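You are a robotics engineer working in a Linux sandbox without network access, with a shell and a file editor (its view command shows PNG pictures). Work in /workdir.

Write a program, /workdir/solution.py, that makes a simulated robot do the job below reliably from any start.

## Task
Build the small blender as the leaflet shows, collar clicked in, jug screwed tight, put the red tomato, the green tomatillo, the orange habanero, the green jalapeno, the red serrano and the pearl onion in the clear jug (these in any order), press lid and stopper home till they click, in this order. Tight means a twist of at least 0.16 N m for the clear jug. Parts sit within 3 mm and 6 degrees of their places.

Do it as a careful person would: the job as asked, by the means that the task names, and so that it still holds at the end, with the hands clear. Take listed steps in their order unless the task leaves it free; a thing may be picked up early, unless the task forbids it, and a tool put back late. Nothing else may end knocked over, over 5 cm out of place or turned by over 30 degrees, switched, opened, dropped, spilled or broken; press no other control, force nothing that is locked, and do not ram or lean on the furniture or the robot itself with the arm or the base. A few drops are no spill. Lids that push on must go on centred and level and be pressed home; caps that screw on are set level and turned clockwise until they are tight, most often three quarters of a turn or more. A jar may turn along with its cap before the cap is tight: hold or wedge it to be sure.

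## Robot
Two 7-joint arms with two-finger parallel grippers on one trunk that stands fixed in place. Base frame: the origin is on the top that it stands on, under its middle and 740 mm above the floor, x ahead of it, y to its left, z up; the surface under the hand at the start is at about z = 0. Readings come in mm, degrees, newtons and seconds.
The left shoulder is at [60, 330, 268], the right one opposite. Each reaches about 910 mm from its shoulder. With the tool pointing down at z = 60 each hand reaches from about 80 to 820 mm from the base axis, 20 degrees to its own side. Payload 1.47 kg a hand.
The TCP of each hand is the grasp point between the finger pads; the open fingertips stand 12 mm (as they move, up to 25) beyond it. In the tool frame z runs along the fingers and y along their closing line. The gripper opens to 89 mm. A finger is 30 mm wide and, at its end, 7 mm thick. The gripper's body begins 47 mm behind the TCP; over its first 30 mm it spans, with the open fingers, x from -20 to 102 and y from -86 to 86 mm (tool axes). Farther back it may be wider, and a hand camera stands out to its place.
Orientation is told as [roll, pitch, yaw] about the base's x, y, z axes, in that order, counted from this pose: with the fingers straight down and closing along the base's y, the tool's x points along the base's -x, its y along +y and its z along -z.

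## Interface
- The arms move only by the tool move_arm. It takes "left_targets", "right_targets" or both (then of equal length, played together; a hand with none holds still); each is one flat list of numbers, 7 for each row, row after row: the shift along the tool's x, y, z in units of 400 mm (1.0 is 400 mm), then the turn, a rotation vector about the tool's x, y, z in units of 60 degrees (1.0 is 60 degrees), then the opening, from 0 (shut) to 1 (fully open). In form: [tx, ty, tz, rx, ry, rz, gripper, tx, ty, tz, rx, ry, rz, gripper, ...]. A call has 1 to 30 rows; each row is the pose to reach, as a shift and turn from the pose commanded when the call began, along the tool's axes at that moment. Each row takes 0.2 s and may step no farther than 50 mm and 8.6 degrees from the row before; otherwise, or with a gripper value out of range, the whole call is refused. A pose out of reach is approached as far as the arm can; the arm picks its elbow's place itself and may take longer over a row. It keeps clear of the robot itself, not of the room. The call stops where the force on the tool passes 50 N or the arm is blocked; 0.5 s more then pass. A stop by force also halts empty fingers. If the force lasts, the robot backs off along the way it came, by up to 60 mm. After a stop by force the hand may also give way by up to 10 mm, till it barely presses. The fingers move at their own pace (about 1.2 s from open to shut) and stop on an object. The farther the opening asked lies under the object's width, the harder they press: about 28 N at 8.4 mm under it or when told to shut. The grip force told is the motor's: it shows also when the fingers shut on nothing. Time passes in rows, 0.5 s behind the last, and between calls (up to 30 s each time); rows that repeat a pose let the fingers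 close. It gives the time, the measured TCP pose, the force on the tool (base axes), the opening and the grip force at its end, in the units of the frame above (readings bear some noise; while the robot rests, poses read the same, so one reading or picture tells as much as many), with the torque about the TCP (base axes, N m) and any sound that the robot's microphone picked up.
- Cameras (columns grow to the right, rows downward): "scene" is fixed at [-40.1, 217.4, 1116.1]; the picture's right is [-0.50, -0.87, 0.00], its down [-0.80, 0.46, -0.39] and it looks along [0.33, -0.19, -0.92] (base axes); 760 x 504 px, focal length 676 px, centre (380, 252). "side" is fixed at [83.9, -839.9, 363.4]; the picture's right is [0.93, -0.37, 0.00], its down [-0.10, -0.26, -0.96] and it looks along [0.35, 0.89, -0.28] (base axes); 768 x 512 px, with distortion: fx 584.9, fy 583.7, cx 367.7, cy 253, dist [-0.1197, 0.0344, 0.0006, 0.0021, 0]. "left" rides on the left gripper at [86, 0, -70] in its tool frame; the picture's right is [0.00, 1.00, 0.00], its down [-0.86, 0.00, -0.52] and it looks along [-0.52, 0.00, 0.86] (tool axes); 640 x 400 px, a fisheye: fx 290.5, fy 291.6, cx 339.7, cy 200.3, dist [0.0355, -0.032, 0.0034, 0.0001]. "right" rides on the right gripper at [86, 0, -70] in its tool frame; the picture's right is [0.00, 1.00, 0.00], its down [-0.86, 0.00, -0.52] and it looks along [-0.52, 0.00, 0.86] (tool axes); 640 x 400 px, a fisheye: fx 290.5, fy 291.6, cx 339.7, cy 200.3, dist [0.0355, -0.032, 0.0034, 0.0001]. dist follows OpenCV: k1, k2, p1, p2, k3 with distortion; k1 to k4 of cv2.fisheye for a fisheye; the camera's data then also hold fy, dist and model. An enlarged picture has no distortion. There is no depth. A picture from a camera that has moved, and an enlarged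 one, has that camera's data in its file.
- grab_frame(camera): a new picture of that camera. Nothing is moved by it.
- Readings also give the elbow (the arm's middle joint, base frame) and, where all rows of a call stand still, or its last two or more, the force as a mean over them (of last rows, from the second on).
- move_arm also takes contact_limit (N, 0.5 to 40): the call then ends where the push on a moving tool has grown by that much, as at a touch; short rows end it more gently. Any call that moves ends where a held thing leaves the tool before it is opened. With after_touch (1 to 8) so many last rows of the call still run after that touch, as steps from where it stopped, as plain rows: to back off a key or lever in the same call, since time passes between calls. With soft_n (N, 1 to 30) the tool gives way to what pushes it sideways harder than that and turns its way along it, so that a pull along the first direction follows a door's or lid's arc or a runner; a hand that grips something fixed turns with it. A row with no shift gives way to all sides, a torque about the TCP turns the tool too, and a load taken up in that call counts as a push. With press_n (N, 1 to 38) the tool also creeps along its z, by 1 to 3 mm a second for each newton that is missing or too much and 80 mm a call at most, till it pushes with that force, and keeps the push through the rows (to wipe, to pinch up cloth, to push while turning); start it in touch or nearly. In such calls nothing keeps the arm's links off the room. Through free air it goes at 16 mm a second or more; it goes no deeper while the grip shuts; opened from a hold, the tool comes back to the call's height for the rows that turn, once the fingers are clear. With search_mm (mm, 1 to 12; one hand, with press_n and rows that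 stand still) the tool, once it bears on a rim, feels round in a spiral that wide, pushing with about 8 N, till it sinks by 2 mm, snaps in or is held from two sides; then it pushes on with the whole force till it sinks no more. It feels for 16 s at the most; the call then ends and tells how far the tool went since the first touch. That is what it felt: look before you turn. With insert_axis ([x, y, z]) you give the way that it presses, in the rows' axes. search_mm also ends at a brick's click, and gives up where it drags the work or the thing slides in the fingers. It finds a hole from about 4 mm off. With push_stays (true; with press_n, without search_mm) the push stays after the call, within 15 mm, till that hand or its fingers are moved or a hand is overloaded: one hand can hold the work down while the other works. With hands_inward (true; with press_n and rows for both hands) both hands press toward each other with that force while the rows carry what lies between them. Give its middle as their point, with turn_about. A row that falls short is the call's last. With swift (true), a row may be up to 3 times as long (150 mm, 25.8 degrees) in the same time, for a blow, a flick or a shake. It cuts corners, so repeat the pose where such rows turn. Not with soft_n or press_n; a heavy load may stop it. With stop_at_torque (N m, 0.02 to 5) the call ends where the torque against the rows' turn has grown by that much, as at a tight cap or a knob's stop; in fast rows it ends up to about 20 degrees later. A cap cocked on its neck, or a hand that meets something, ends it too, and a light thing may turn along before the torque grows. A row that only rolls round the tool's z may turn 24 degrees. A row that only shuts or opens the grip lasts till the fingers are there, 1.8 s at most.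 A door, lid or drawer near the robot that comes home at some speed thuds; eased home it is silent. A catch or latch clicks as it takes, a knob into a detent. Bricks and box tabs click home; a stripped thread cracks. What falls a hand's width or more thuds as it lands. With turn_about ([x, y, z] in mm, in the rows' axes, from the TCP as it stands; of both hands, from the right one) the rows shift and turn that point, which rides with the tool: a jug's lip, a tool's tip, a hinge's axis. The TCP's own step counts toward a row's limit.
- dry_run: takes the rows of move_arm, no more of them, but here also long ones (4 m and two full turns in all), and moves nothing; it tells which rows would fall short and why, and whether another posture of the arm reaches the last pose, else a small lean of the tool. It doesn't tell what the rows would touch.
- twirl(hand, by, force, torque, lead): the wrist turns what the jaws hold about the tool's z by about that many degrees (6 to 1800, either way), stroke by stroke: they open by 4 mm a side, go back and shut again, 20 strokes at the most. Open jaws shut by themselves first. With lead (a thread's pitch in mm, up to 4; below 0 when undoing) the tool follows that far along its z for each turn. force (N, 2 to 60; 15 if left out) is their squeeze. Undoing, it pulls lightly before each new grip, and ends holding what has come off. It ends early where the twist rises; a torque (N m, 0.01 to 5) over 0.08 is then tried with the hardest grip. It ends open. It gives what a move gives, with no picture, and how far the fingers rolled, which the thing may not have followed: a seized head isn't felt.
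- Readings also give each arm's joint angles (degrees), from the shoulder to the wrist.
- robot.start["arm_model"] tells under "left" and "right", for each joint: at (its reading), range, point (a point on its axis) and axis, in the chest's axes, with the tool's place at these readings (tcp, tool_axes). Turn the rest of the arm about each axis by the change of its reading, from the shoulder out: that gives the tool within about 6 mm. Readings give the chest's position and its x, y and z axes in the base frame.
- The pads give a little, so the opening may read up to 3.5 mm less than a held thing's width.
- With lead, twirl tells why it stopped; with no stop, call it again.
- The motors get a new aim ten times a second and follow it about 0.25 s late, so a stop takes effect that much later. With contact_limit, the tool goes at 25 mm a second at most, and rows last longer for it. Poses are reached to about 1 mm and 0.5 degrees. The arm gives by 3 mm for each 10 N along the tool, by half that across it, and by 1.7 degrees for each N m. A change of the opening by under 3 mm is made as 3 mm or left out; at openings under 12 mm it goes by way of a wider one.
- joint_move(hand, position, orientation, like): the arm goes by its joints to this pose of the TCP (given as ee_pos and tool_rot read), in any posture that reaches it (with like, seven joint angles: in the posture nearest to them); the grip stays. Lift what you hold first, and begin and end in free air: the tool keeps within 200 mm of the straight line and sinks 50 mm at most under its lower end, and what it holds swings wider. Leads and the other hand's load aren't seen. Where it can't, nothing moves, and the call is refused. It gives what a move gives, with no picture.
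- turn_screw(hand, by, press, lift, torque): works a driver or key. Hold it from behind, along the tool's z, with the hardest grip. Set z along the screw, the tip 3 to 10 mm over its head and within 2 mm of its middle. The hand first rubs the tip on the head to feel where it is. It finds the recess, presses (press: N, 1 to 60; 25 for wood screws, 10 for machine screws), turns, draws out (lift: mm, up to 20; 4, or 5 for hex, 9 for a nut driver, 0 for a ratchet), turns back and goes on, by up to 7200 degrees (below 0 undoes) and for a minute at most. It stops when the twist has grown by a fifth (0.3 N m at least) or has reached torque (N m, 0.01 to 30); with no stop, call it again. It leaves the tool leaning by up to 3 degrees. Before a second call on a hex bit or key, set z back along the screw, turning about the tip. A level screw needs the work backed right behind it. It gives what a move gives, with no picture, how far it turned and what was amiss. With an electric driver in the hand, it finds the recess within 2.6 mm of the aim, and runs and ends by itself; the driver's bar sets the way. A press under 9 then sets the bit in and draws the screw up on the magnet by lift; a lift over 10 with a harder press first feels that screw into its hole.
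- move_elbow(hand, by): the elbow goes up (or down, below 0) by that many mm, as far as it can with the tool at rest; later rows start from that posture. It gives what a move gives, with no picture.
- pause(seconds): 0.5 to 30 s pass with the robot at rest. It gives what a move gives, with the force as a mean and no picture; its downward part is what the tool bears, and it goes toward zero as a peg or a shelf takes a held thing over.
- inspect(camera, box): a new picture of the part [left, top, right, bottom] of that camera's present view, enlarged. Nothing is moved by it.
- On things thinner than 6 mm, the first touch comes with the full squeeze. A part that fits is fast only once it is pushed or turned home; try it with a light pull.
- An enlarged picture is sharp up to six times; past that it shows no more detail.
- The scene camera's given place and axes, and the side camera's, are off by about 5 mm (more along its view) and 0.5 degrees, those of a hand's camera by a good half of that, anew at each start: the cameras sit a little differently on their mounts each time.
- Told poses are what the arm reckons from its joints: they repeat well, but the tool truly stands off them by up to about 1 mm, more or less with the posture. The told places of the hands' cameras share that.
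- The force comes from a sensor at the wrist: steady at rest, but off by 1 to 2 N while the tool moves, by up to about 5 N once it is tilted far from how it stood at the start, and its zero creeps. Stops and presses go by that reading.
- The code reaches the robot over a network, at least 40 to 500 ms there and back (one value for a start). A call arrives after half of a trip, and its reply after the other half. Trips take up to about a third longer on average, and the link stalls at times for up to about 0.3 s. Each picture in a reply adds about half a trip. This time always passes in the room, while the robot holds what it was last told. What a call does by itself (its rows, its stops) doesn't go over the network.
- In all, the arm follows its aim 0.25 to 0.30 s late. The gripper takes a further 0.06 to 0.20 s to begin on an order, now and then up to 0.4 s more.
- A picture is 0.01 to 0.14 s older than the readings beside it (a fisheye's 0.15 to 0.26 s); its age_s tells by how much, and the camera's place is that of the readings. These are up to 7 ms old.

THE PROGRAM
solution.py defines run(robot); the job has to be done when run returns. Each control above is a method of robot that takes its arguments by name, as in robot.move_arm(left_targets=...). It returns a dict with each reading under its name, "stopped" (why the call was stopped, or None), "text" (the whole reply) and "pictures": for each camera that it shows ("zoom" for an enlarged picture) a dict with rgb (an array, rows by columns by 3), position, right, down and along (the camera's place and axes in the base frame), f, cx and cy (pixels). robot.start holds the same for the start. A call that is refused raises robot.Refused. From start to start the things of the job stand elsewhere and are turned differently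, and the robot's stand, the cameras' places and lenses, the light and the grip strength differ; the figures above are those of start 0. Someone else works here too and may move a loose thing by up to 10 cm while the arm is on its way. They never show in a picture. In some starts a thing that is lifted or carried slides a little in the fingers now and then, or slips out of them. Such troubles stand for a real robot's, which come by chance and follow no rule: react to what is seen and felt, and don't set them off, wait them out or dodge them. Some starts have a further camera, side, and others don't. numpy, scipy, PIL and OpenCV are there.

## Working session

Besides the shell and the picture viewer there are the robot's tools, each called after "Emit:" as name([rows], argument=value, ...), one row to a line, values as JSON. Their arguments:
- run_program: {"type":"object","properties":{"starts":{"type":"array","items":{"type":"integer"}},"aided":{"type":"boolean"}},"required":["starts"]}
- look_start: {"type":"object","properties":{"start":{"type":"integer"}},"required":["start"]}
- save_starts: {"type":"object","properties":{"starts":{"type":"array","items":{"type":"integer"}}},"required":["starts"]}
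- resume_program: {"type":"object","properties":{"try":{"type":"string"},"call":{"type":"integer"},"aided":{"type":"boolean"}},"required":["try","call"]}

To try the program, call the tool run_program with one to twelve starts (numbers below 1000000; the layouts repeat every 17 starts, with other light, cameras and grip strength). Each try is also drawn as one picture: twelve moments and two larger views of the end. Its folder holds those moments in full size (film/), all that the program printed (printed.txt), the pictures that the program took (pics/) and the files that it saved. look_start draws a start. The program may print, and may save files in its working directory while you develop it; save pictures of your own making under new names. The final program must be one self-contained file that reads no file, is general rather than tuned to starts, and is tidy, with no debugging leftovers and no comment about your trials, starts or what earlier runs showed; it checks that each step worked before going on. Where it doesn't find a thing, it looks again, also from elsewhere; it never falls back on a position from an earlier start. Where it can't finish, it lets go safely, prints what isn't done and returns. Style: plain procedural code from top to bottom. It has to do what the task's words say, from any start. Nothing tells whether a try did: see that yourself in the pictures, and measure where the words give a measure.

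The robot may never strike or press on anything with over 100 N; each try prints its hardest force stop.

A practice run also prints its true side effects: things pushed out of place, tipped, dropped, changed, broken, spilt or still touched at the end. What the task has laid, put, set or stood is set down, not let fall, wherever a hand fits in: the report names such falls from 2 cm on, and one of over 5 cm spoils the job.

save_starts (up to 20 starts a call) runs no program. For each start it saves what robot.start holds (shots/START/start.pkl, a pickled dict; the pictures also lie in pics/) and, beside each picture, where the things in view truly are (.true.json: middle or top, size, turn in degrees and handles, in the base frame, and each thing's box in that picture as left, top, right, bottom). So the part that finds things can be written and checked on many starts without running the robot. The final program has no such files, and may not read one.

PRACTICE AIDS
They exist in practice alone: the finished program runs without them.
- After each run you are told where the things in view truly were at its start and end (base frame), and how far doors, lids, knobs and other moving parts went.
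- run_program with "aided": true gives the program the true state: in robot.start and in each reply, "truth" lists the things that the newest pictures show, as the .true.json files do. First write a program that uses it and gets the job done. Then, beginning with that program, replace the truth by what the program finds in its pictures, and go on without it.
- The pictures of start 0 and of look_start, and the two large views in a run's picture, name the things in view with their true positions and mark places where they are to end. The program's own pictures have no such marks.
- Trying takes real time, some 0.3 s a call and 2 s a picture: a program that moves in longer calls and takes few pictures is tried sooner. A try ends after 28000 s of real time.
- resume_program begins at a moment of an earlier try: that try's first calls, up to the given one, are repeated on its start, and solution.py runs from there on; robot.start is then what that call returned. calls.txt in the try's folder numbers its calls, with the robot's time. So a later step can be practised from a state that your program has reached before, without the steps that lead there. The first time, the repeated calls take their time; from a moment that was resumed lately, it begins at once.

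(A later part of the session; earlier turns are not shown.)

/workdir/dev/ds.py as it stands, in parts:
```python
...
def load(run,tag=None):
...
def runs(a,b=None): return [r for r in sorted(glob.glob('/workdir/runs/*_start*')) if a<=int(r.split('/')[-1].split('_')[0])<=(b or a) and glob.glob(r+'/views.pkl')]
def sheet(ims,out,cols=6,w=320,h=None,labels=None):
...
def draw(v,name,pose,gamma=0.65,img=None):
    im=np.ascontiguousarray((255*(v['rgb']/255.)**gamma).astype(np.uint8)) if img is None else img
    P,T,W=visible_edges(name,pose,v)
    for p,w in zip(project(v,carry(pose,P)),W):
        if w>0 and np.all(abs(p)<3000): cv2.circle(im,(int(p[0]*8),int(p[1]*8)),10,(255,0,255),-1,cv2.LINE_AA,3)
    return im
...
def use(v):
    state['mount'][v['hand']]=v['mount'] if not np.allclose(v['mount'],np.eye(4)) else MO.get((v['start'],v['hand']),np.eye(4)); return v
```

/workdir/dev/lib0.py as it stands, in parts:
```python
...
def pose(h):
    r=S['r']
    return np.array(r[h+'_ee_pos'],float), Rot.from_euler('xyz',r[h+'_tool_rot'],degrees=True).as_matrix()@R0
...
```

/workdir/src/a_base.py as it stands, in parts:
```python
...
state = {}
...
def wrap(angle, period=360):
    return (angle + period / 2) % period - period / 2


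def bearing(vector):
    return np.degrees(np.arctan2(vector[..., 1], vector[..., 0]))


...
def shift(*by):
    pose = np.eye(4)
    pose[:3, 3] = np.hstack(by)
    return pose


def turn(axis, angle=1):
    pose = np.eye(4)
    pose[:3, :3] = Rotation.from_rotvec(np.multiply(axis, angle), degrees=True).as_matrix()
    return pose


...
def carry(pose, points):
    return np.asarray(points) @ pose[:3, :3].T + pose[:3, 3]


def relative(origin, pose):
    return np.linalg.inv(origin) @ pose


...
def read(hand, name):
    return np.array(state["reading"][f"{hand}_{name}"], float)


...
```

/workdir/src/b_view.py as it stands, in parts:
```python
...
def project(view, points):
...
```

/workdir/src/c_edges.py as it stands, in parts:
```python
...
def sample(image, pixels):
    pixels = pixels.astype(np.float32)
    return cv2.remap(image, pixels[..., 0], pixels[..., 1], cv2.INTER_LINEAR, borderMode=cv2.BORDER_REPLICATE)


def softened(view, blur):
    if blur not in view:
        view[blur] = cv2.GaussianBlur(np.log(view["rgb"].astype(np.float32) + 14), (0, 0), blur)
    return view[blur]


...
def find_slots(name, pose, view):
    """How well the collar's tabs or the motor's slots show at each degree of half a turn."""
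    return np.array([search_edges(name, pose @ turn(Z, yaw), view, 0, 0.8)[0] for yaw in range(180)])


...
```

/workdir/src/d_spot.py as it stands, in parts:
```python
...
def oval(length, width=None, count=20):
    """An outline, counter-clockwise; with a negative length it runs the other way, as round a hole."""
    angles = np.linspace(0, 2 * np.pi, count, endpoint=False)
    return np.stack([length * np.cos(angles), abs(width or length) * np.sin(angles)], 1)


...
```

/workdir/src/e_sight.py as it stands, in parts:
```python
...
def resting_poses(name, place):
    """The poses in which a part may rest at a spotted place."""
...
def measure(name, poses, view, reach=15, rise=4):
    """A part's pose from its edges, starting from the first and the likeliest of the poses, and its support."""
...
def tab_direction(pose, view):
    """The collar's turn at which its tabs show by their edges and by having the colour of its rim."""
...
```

```bash
cd /workdir; cat > dev/t31.py <<'E'
exec(open('/workdir/dev/ds.py').read())
def curves(pose,view):
    def colours(points):
        return sample(softened(view, 1.3), project(view, carry(pose, points)))
    rim = np.median(colours(np.insert(oval(27), 2, 20, axis=1)[None]), axis=(0, 1))
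    tabs = [(x, y, 7) for x in (-35, -32, 32, 35) for y in (-2, 2)]
    differences = colours([carry(turn(Z, yaw), tabs) for yaw in range(180)]) - rim
    alike = np.exp(-3 * np.linalg.norm(differences - 0.8 * differences.mean(-1, keepdims=True), axis=-1)).mean(1)
    return alike,[find_slots(edge, pose, view) for edge in ("tab left", "tab right", "tab end")]
ims=[];lab=[]
for r,nos in (('043_start7',(16,19,26)),('039_start7',(16,19,33))):
  for v in load('/workdir/runs/'+r):
    if v['no'] in nos:
        use(v)
        P=v['true']['collar']
        if v['load']: st=[v['tool']@v['load'][1]]; pose,s=measure('collar',st,v,3,2)
        else: pose,s=measure('collar',[v['things']['collar']],v,7)
        err=wrap(bearing(pose[:3,0])-v['raw']['collar']['yaw'],180)
        a,e=curves(pose@turn(Z,-err),v)
        k=np.arange(-24,25,3)
        print(r,v['no'],s,err); print(' alike',a[k]); [print(' e',x[k]) for x in e]; print(' tot',(np.cbrt(np.prod(e,0))*a)[k])
        im=draw(v,'collar',pose)
        for n in("tab left","tab right","tab end"): im=draw(v,n,pose,img=im)
        ims.append(im); lab.append(f'{r} {v["no"]}')
sheet(ims,'m1.png',3,520,520,lab)
E
python3 dev/t31.py
```

```text
043_start7 16 0.8445185684346357 -12.170674546471105
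 alike [0.55 0.59 0.59 0.54 0.6  0.61 0.65 0.64 0.64 0.64 0.67 0.65 0.66 0.64 0.59 0.55 0.51]
 e [0.15 0.1  0.18 0.29 0.3  0.05 0.05 0.03 0.12 0.11 0.03 0.14 0.08 0.17 0.05 0.07 0.19]
 e [0.2  0.13 0.23 0.2  0.3  0.14 0.15 0.24 0.39 0.38 0.09 0.07 0.15 0.19 0.06 0.04 0.14]
 e [0.35 0.35 0.36 0.38 0.37 0.35 0.34 0.31 0.27 0.25 0.21 0.18 0.13 0.1  0.1  0.11 0.12]
 tot [0.12 0.1  0.14 0.15 0.19 0.08 0.09 0.08 0.15 0.14 0.06 0.08 0.07 0.09 0.04 0.04 0.08]
043_start7 19 0.7771218859336593 -12.320657974616054
 alike [0.48 0.54 0.55 0.6  0.62 0.56 0.62 0.54 0.64 0.64 0.61 0.57 0.58 0.52 0.54 0.54 0.54]
 e [0. 0. 0. 0. 0. 0. 0. 0. 0. 0. 0. 0. 0. 0. 0. 0. 0.]
 e [0. 0. 0. 0. 0. 0. 0. 0. 0. 0. 0. 0. 0. 0. 0. 0. 0.]
 e [0. 0. 0. 0. 0. 0. 0. 0. 0. 0. 0. 0. 0. 0. 0. 0. 0.]
 tot [0. 0. 0. 0. 0. 0. 0. 0. 0. 0. 0. 0. 0. 0. 0. 0. 0.]
043_start7 26 0.8160817523641156 0.9729274284496086
 alike [0.47 0.46 0.55 0.54 0.59 0.64 0.61 0.57 0.65 0.66 0.61 0.6  0.59 0.55 0.55 0.55 0.6 ]
 e [0.23 0.17 0.27 0.31 0.22 0.04 0.03 0.03 0.31 0.08 0.08 0.06 0.08 0.06 0.07 0.11 0.11]
 e [0.22 0.21 0.12 0.1  0.15 0.21 0.09 0.2  0.36 0.24 0.07 0.07 0.07 0.26 0.12 0.04 0.04]
 e [0.23 0.17 0.11 0.11 0.13 0.15 0.2  0.25 0.26 0.24 0.22 0.16 0.11 0.08 0.07 0.08 0.11]
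 tot [0.11 0.08 0.08 0.08 0.09 0.07 0.05 0.06 0.2  0.11 0.07 0.05 0.05 0.06 0.05 0.04 0.05]
039_start7 16 0.8574071651542439 -21.107148366825925
 alike [0.53 0.58 0.55 0.59 0.6  0.58 0.54 0.66 0.59 0.57 0.55 0.55 0.53 0.51 0.5  0.5  0.49]
 e [0.19 0.24 0.15 0.31 0.2  0.06 0.03 0.04 0.15 0.08 0.05 0.05 0.04 0.04 0.04 0.03 0.05]
 e [0.21 0.28 0.21 0.16 0.22 0.18 0.28 0.14 0.39 0.2  0.05 0.06 0.06 0.16 0.09 0.06 0.05]
 e [0.34 0.33 0.33 0.34 0.33 0.32 0.31 0.3  0.28 0.3  0.31 0.33 0.32 0.32 0.33 0.31 0.26]
 tot [0.13 0.16 0.12 0.15 0.15 0.09 0.08 0.08 0.15 0.1  0.05 0.06 0.05 0.07 0.06 0.04 0.04]
039_start7 19 0.8260900126536334 -21.8914132437622
 alike [0.45 0.43 0.41 0.53 0.48 0.57 0.64 0.58 0.68 0.68 0.61 0.61 0.58 0.54 0.55 0.53 0.57]
 e [0. 0. 0. 0. 0. 0. 0. 0. 0. 0. 0. 0. 0. 0. 0. 0. 0.]
 e [0. 0. 0. 0. 0. 0. 0. 0. 0. 0. 0. 0. 0. 0. 0. 0. 0.]
 e [0. 0. 0. 0. 0. 0. 0. 0. 0. 0. 0. 0. 0. 0. 0. 0. 0.]
 tot [0. 0. 0. 0. 0. 0. 0. 0. 0. 0. 0. 0. 0. 0. 0. 0. 0.]
039_start7 33 0.801386911780515 -20.990643180586176
 alike [0.49 0.45 0.44 0.47 0.49 0.51 0.63 0.57 0.67 0.67 0.62 0.62 0.58 0.56 0.58 0.57 0.6 ]
 e [0. 0. 0. 0. 0. 0. 0. 0. 0. 0. 0. 0. 0. 0. 0. 0. 0.]
 e [0. 0. 0. 0. 0. 0. 0. 0. 0. 0. 0. 0. 0. 0. 0. 0. 0.]
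 e [0. 0. 0. 0. 0. 0. 0. 0. 0. 0. 0. 0. 0. 0. 0. 0. 0.]
 tot [0. 0. 0. 0. 0. 0. 0. 0. 0. 0. 0. 0. 0. 0. 0. 0. 0.]
```

View /workdir/my/m1.png

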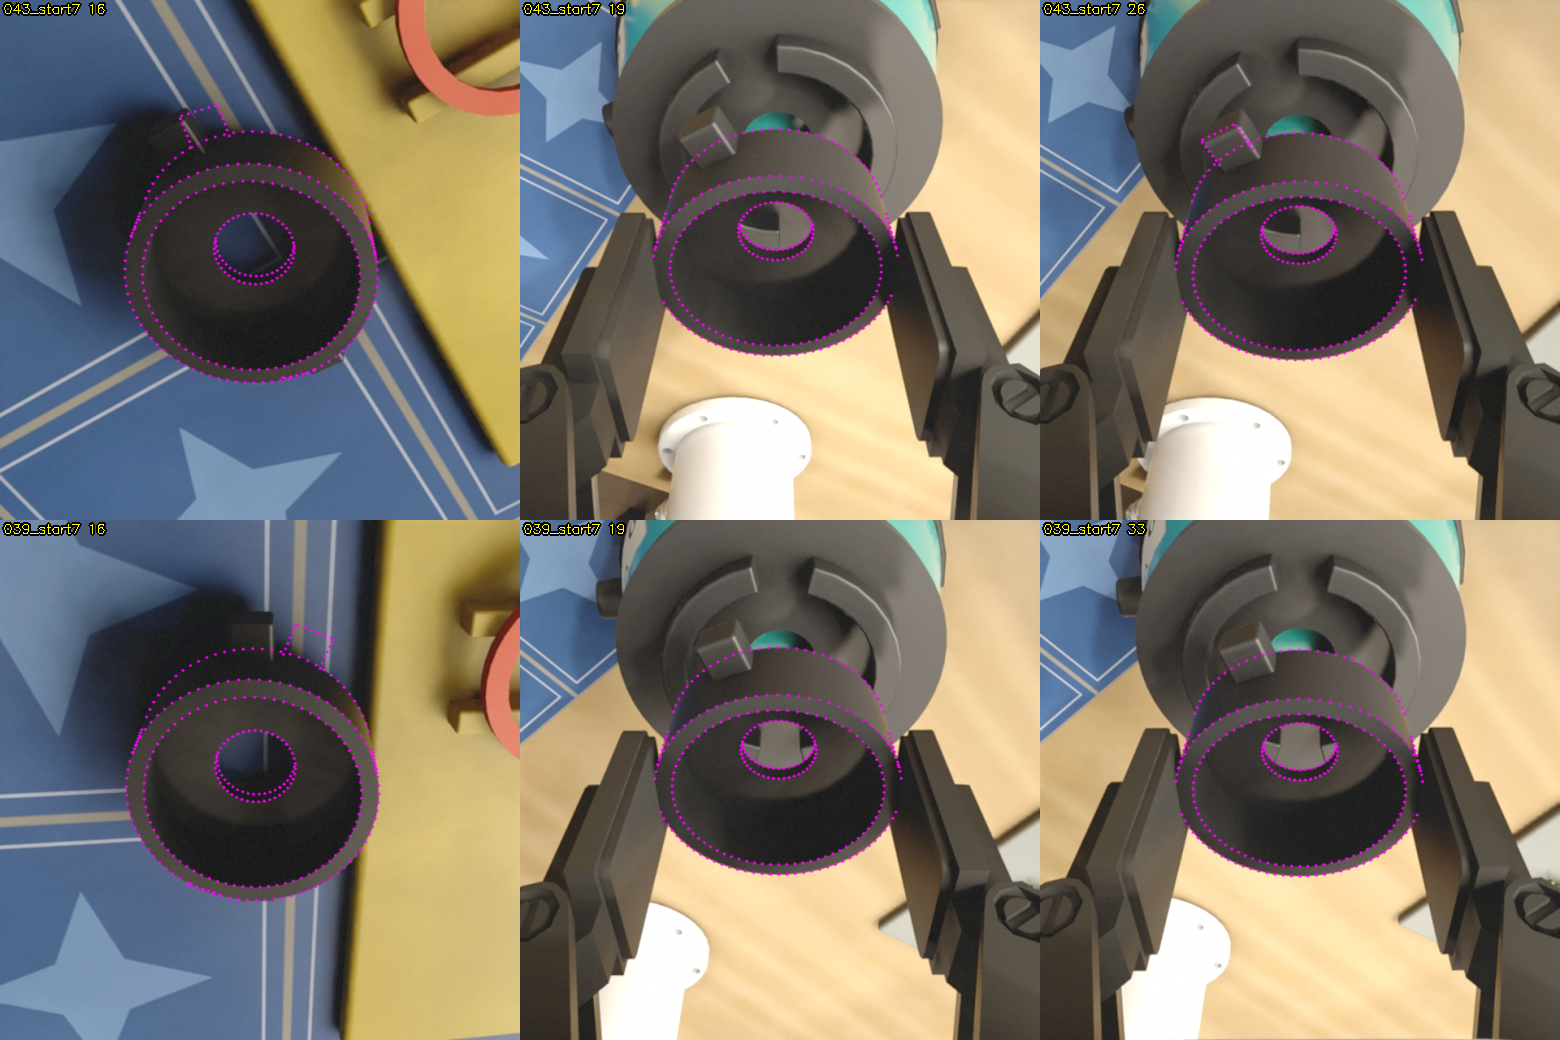

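```bash
cd /workdir; cat > dev/t31.py <<'E'
exec(open('/workdir/dev/ds.py').read())
def curves(pose,view):
    def colours(points):
        return sample(softened(view, 1.3), project(view, carry(pose, points)))
    rim = np.median(colours(np.insert(oval(27), 2, 20, axis=1)[None]), axis=(0, 1))
    tabs = [(x, y, 7) for x in (-35, -32, 32, 35) for y in (-2, 2)]
    differences = colours([carry(turn(Z, yaw), tabs) for yaw in range(180)]) - rim
    alike = np.exp(-3 * np.linalg.norm(differences - 0.8 * differences.mean(-1, keepdims=True), axis=-1)).mean(1)
    return alike,[find_slots(edge, pose, view) for edge in ("tab left", "tab right", "tab end")]
out=[]
for r in runs(32,43):
  for v in load(r,'sight_load|sight_closely collar|sight collar'):
    if v['tag'].startswith('sight_load') and (not v['load'] or v['load'][0]!='collar'): continue
    if 'collar' not in v['raw']: continue
    use(v)
    P=v['true']['collar']
    if v['load']:
        st=[v['tool']@v['load'][1]]; pose,s=measure('collar',st,v,3,2)
    else:
        if 'collar' not in v['things']: continue
        pose,s=measure('collar',resting_poses('collar',shift(v['raw']['collar']['centre'])),v,7)
    if s<0.5: continue
    err=wrap(bearing(pose[:3,0])-v['raw']['collar']['yaw'],180)
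    pose=pose@turn(Z,-err)
    out.append((r[-11:],v['no'],v['tag'],pose,{k:v[k] for k in v if isinstance(k,str)},state['mount'][v['hand']].copy()))
pickle.dump(out,open('my/tabs.pkl','wb')); print(len(out))
E
OMP_NUM_THREADS=1 python3 dev/t31.py; cat > dev/t32.py <<'E'
exec(open('/workdir/dev/ds.py').read())
D=pickle.load(open('my/tabs.pkl','rb'))
ims=[];lab=[]
for r,no,tag,pose,v,M in D:
    if not v['load']: continue
    state['mount'][v['hand']]=M
    ang=wrap(bearing(relative(v['tool'],pose)[:3,0]),180)
    v['load']=None
    d=wrap(tab_direction(pose,v),180)
    print(r,no,f'ang {ang:.0f} err {d}')
    im=None
    for n in("tab left","tab right","tab end"): im=draw(v,n,pose,img=im)
    ims.append(im); lab.append(f'{r} {no} {d}')
sheet(ims[::2][:24],'m1.png',6,300,300,lab[::2][:24])
E
OMP_NUM_THREADS=1 python3 dev/t32.py | column -c 200
```

```text
110bash: column: command not found
Exception ignored on flushing sys.stdout:
BrokenPipeError: [Errno 32] Broken pipe
```

View /workdir/my/m1.png

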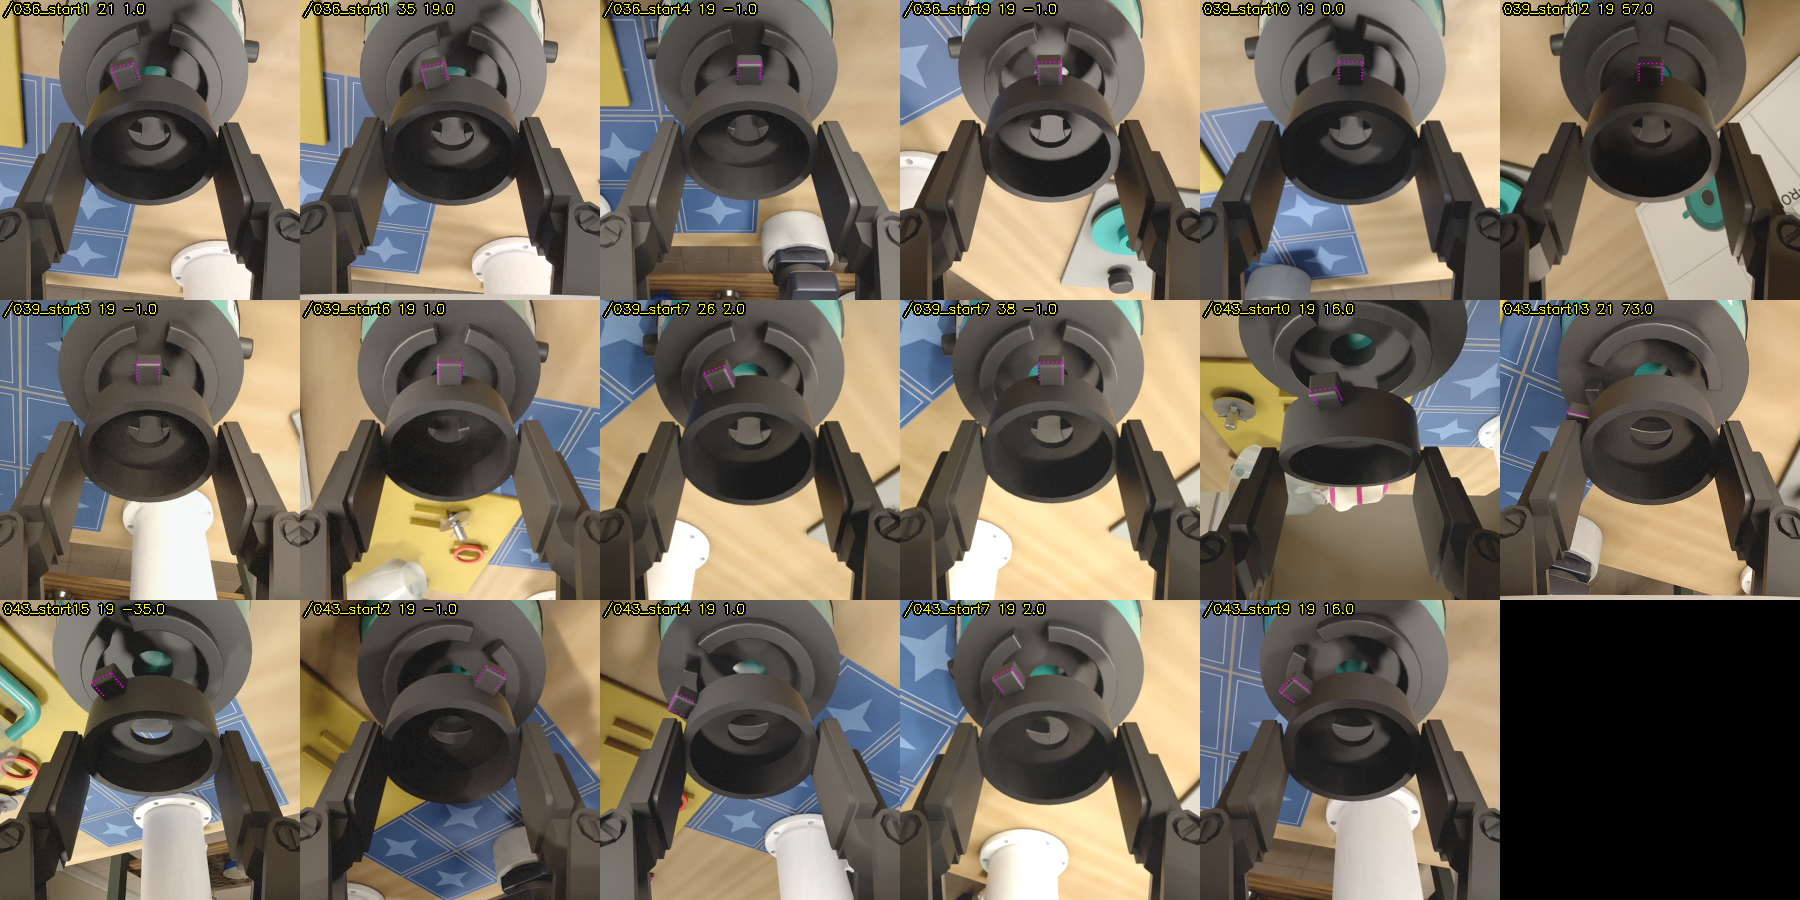

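```bash
cd /workdir; cat > dev/t32.py <<'E'
exec(open('/workdir/dev/ds.py').read())
D=pickle.load(open('my/tabs.pkl','rb'))
def curve(pose,view):
    def colours(points):
        return sample(softened(view, 1.3), project(view, carry(pose, points)))
    rim = np.median(colours(np.insert(oval(27), 2, 20, axis=1)[None]), axis=(0, 1))
    tabs = [(x, y, 7) for x in (-35, -32, 32, 35) for y in (-2, 2)]
    differences = colours([carry(turn(Z, yaw), tabs) for yaw in range(180)]) - rim
    alike = np.exp(-3 * np.linalg.norm(differences - 0.8 * differences.mean(-1, keepdims=True), axis=-1)).mean(1)
    return np.cbrt(np.prod([find_slots(edge, pose, view) for edge in ("tab left", "tab right", "tab end")],0))*alike
def rep(c): 
    k=np.arange(180); far=abs(wrap(k,180))>6
    return f'{wrap(c.argmax(),180):4.0f} ({c[~far].max():.2f}/{c[far].max():.2f})'
last=None
for r,no,tag,pose,v,M in D:
    if v['load']: continue
    state['mount'][v['hand']]=M
    c=curve(pose,v)
    if tag.startswith('sight collar'): last=c; continue
    print(r,no,rep(last),rep(c),rep(last+c),rep(last*c))
E
OMP_NUM_THREADS=1 python3 dev/t32.py
```

```text
/035_start1 16    0 (0.30/0.16)   -1 (0.22/0.16)   -1 (0.51/0.28)   -1 (0.06/0.02)
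/035_start1 18    1 (0.28/0.14)    1 (0.28/0.13)    1 (0.55/0.24)    1 (0.08/0.01)
/035_start4 16   -1 (0.42/0.10)   -1 (0.20/0.08)   -1 (0.61/0.19)   -1 (0.08/0.01)
/036_start1 16    0 (0.32/0.15)   -1 (0.22/0.17)   -1 (0.52/0.29)   -1 (0.07/0.02)
/036_start1 18    1 (0.35/0.14)    0 (0.13/0.11)    0 (0.45/0.22)    0 (0.04/0.01)
/036_start4 16   -1 (0.42/0.12)   -1 (0.18/0.08)   -1 (0.60/0.19)   -1 (0.07/0.01)
/036_start6 16   -1 (0.35/0.10)    0 (0.30/0.10)    0 (0.65/0.20)    0 (0.10/0.01)
/036_start9 16    0 (0.40/0.10)   -1 (0.26/0.09)   -1 (0.65/0.15)   -1 (0.10/0.01)
/039_start1 16    0 (0.29/0.14)   -1 (0.22/0.17)   -1 (0.52/0.28)   -1 (0.07/0.02)
039_start10 16   -1 (0.33/0.08)    1 (0.29/0.08)    1 (0.60/0.15)    1 (0.09/0.01)
039_start11 18    1 (0.39/0.14)    1 (0.27/0.14)    1 (0.66/0.25)    1 (0.10/0.02)
039_start12 16    0 (0.37/0.12)    0 (0.26/0.14)    0 (0.63/0.26)    0 (0.10/0.02)
/039_start2 16   -1 (0.37/0.12)   -1 (0.27/0.11)   -1 (0.65/0.22)   -1 (0.10/0.01)
/039_start3 16    0 (0.39/0.16)    0 (0.23/0.09)    0 (0.61/0.22)    0 (0.09/0.01)
/039_start5 17    1 (0.41/0.15)    0 (0.34/0.10)    1 (0.74/0.26)    1 (0.14/0.02)
/039_start6 16   -1 (0.35/0.10)    0 (0.28/0.10)    0 (0.62/0.19)    0 (0.10/0.01)
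/039_start7 16    1 (0.32/0.17)  -22 (0.15/0.17)    1 (0.47/0.27)    1 (0.05/0.02)
/039_start7 35    0 (0.33/0.18)  -14 (0.16/0.17)    0 (0.49/0.28)    0 (0.05/0.02)
/039_start8 16    1 (0.38/0.16)   -1 (0.27/0.09)    0 (0.63/0.22)    0 (0.10/0.01)
/043_start0 16    0 (0.37/0.15)    1 (0.12/0.10)    1 (0.47/0.23)    1 (0.04/0.01)
/043_start1 16   -1 (0.29/0.16)    1 (0.18/0.11)    1 (0.46/0.23)    1 (0.05/0.01)
043_start13 16   -1 (0.41/0.10)   -2 (0.29/0.09)   -1 (0.70/0.17)   -2 (0.12/0.01)
043_start13 18    0 (0.38/0.12)    1 (0.35/0.14)    0 (0.72/0.26)    0 (0.13/0.02)
043_start14 16   -1 (0.39/0.13)    1 (0.32/0.20)    0 (0.69/0.32)    0 (0.12/0.03)
043_start15 16    1 (0.39/0.11)    1 (0.14/0.08)    1 (0.53/0.16)    1 (0.05/0.01)
043_start16 16    1 (0.27/0.21)   -1 (0.27/0.12)    0 (0.52/0.28)    0 (0.07/0.02)
/043_start2 16   -1 (0.37/0.12)   -2 (0.32/0.13)   -2 (0.68/0.25)   -2 (0.12/0.02)
/043_start3 16    0 (0.40/0.14)    0 (0.26/0.12)    0 (0.66/0.26)    0 (0.11/0.02)
/043_start4 16   -1 (0.42/0.11)    0 (0.37/0.14)    0 (0.79/0.24)    0 (0.15/0.01)
/043_start5 16   -1 (0.31/0.11)    0 (0.26/0.10)    0 (0.56/0.21)    0 (0.08/0.01)
/043_start7 16    1 (0.31/0.18)  -13 (0.17/0.20)    1 (0.48/0.30)    1 (0.05/0.02)
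/043_start9 16    0 (0.41/0.11)    0 (0.36/0.12)    0 (0.76/0.22)    0 (0.14/0.01)
```

```bash
cd /workdir; for r in 043_start0 039_start5; do grep -n -B8 -A2 "^BACKOFF.*gasket" runs/$r/log.txt | head -14 | cut -c1-220; done; grep -l "BACKOFF.*serrano" runs/*/log.txt;  grep -h -B8 -A12 "^BACKOFF.*serrano" runs/*/log.txt | cut -c1-200; grep -h "take gasket" runs/039*/log.txt runs/043*/log.txt | cut -c1-150; grep -h "stop=[A-Za-z]" runs/039*/log.txt runs/043*/log.txt | grep -v "stop=None" | sed 's/t=[0-9.]*//; s/[0-9.]\+/N/g' | sort | uniq -c | sort -rn | head
```

```text
54-   202     lower rotor left: True
55-   204   put_in rotor: TRUE rotor [318.0, 86.0, 105.0] yaw 42.0 tilt 0 z [86.0, 123.0]
56-   210 fit_rotor : done TRUE rotor [318.0, 86.0, 105.0] yaw 42.0 tilt 0 z [86.0, 123.0]
57-   213           measure gasket: #25 sup 0.83 err [-1.8   0.28 -4.37] tilt 1.7/0
58-   220       start_on : right total 0.9 {} z-axis [ 0.1   0.46 -0.88] x-axis [0.24 0.85 0.47]
59-   223         measure gasket: #26 sup 0.92 err [0.36 0.92 0.51] tilt 0.1/0
60-   230         touch right: False short [0.21 0.3  0.85] F [ 0.3  0.1 -0.1] 
61-   234       take gasket right: True w=3.9 f=25.8 TRUE gasket [288.0, 330.0, 138.0] yaw -93.0 tilt 5 z [134.0, 143.0]
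62:BACKOFF 237.3 gasket [290.3 281.3 400. ] 0.0 22.4 TRUE gasket [288.0, 329.0, 247.0] yaw -93.0 tilt 5 z [243.0, 252.0]
63-   242             swing right: refused [ 297.57 -529.26  398.  ] [-40.01 -30.47  -0.   117.08   0.    93.39  -0.02]
64-   249         sight gasket left: #27 False 
runs/039_start6/log.txt
  1283   put_in jalapeno: TRUE jalapeno [408.0, -223.0, 163.0] yaw -142.0 tilt 81 z [150.0, 175.0]
  1289 add_vegetable jalapeno: done TRUE jalapeno [408.0, -223.0, 163.0] yaw -142.0 tilt 81 z [150.0, 175.0]
  1294         sight serrano right: #95 True err [1. 0. 2.] tilt 0.0/64 yaw -5
  1298       start_on : right total 0.7 {} z-axis [-0.  0. -1.] x-axis [-0.34 -0.94  0.  ]
  1302         sight serrano right: #96 True err [1. 0. 2.] tilt 0.0/64 yaw 5
  1314         touch right: True short [-0.2 -0.1 15.3] F [ 0.5 -0.2  0.1] 
      [move_arm t=1325.2 stop=stopped in row 2 (right hand): the held thing left the tool; the commanded pose is now the measured  reach=False heard=None]
  1329       take serrano right: True w=14.8 f=1.2 TRUE serrano [437.0, -579.0, 140.0] yaw 79.0 tilt 64 z [126.0, 154.0]
BACKOFF 1331.7 serrano [ 437.6 -579.1  399.4] 14.8 0.6 TRUE serrano [438.0, -579.0, 250.0] yaw 79.0 tilt 64 z [235.0, 264.0]
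      [move_arm t=1333.1 stop=None reach=False heard=thud]
  1340         sight serrano right: #97 False 
  1343         sight serrano right: #98 False 
  1372         survey : coll:263,250 gask:356,265 haba:317,81 jala:373 jug:436,386 lid:5 moto:315,2 onio:325,251 roto:265,233 serr:11,1212 stop:6,672 toma:251 toma:253,373
  1380         sight serrano right: #105 True err [2. 2. 9.] tilt 0.0/23 yaw 0
  1385       start_on : right total 1.8 {} z-axis [-0. -0. -1.] x-axis [ 0.87 -0.5   0.  ]
  1389         sight serrano right: #106 True err [ 5. -1.  9.] tilt 0.0/23 yaw 0
  1398         touch right: True short [-0.7 -0.6  7.4] F [ 0.8 -0.3  0.3] 
  1415       take serrano right: True w=15.1 f=4.3 TRUE serrano [478.0, -817.0, 132.0] yaw 155.0 tilt 23 z [119.0, 144.0]
  1422       start_on : right total 0.0 {'yaw': 15} z-axis [ 0. -0. -1.] x-axis [0.97 0.26 0.  ]
  1424         measure blender: #107 sup 0.83 err [0.17 2.03 1.6 ] tilt 0.4/0 yaw 3
  1429         measure blender: #108 sup 0.80 err [0.67 1.37 1.23] tilt 0.4/0 yaw 3
   292       take gasket right: True w=4.5 f=25.8 TRUE gasket [292.0, 65.0, 144.0] yaw -74.0 tilt 0 z [142.0, 146.0]
   260       take gasket right: True w=4.8 f=25.6 TRUE gasket [270.0, 118.0, 143.0] yaw -101.0 tilt 1 z [141.0, 146.0]
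   323       take gasket right: True w=4.4 f=25.9 TRUE gasket [280.0, 45.0, 143.0] yaw -106.0 tilt 0 z [141.0, 145.0]
   258       take gasket right: True w=4.3 f=26.2 TRUE gasket [274.0, 329.0, 144.0] yaw -91.0 tilt 1 z [141.0, 146.0]
   276       take gasket right: True w=5.1 f=26.4 TRUE gasket [223.0, 130.0, 144.0] yaw -91.0 tilt 3 z [140.0, 148.0]
   440       take gasket right: True w=5.1 f=27.0 TRUE gasket [222.0, 129.0, 144.0] yaw -93.0 tilt 3 z [140.0, 147.0]
   600       take gasket right: True w=4.3 f=26.0 TRUE gasket [220.0, 128.0, 142.0] yaw -103.0 tilt 1 z [140.0, 144.0]
   325       take gasket left: True w=5.0 f=26.3 TRUE gasket [291.0, 31.0, 145.0] yaw -81.0 tilt 2 z [142.0, 148.0]
   273       take gasket right: True w=4.3 f=26.0 TRUE gasket [284.0, 143.0, 142.0] yaw -106.0 tilt 0 z [140.0, 145.0]
   515       take gasket right: True w=4.7 f=26.2 TRUE gasket [284.0, 125.0, 141.0] yaw -100.0 tilt 1 z [139.0, 144.0]
   264       take gasket right: True w=4.4 f=25.6 TRUE gasket [228.0, 73.0, 143.0] yaw -73.0 tilt 0 z [141.0, 145.0]
   296       take gasket left: False w=14.1 f=0.1 TRUE gasket [334.0, -70.0, 6.0] yaw 129.0 tilt 10 z [-2.0, 14.0]
   334       take gasket left: True w=5.2 f=26.8 TRUE gasket [333.0, -70.0, 135.0] yaw 126.0 tilt 17 z [124.0, 145.0]
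   468       take gasket left: True w=5.2 f=26.2 TRUE gasket [334.0, -69.0, 133.0] yaw 131.0 tilt 14 z [124.0, 141.0]
   234       take gasket right: True w=3.9 f=25.8 TRUE gasket [288.0, 330.0, 138.0] yaw -93.0 tilt 5 z [134.0, 143.0]
   296       take gasket right: True w=4.5 f=25.5 TRUE gasket [292.0, 67.0, 144.0] yaw -75.0 tilt 0 z [142.0, 146.0]
   267       take gasket right: True w=5.6 f=26.4 TRUE gasket [288.0, 277.0, 143.0] yaw -83.0 tilt 0 z [141.0, 145.0]
   276       take gasket right: True w=4.3 f=25.8 TRUE gasket [289.0, 322.0, 143.0] yaw -90.0 tilt 1 z [141.0, 146.0]
   236       take gasket left: True w=4.4 f=25.7 TRUE gasket [282.0, 432.0, 143.0] yaw -106.0 tilt 1 z [141.0, 146.0]
   269       take gasket left: True w=4.3 f=25.3 TRUE gasket [285.0, 35.0, 143.0] yaw -77.0 tilt 1 z [141.0, 145.0]
   272       take gasket right: True w=4.9 f=26.7 TRUE gasket [223.0, 131.0, 144.0] yaw -91.0 tilt 1 z [141.0, 146.0]
   307       take gasket left: True w=4.7 f=26.6 TRUE gasket [294.0, 31.0, 144.0] yaw -85.0 tilt 2 z [141.0, 147.0]
   271       take gasket right: True w=4.4 f=25.4 TRUE gasket [288.0, 330.0, 142.0] yaw -90.0 tilt 0 z [140.0, 144.0]
   277       take gasket right: True w=4.4 f=26.0 TRUE gasket [235.0, 75.0, 143.0] yaw -75.0 tilt 0 z [141.0, 145.0]
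   413       take gasket right: True w=4.3 f=26.2 TRUE gasket [284.0, 127.0, 142.0] yaw -103.0 tilt 1 z [140.0, 144.0]
   270       take gasket left: True w=4.3 f=25.9 TRUE gasket [269.0, 49.0, 145.0] yaw -76.0 tilt 3 z [141.0, 148.0]
     30       [move_arm  stop=stopped in row N (right hand): the held thing left the tool; the commanded pose is now the measured  reach=False heard=None]
      2       [move_arm  stop=stopped in row N (left hand): the held thing left the tool; the commanded pose is now the measured o reach=False heard=None]
      1       [move_arm  stop=stopped in row N (right hand): the torque grew by the amount asked; the commanded pose is now the me reach=False heard=None]
      1       [move_arm  stop=stopped in row N (right hand): the held thing left the tool; the commanded pose is now the measured  reach=False heard=snap]
      1       [move_arm  stop=stopped in row N (right hand): the force on the tool changed by as much as was asked; the commanded  reach=False heard=snap]
      1       [move_arm  stop=stopped in row N (left hand): the held thing left the tool; the commanded pose is now the measured o reach=False heard=snap]
      1       [joint_move  stop=stopped (left hand): the arm was blocked (arm near the other arm); the commanded pose is now the mea reach=False heard=None]
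```

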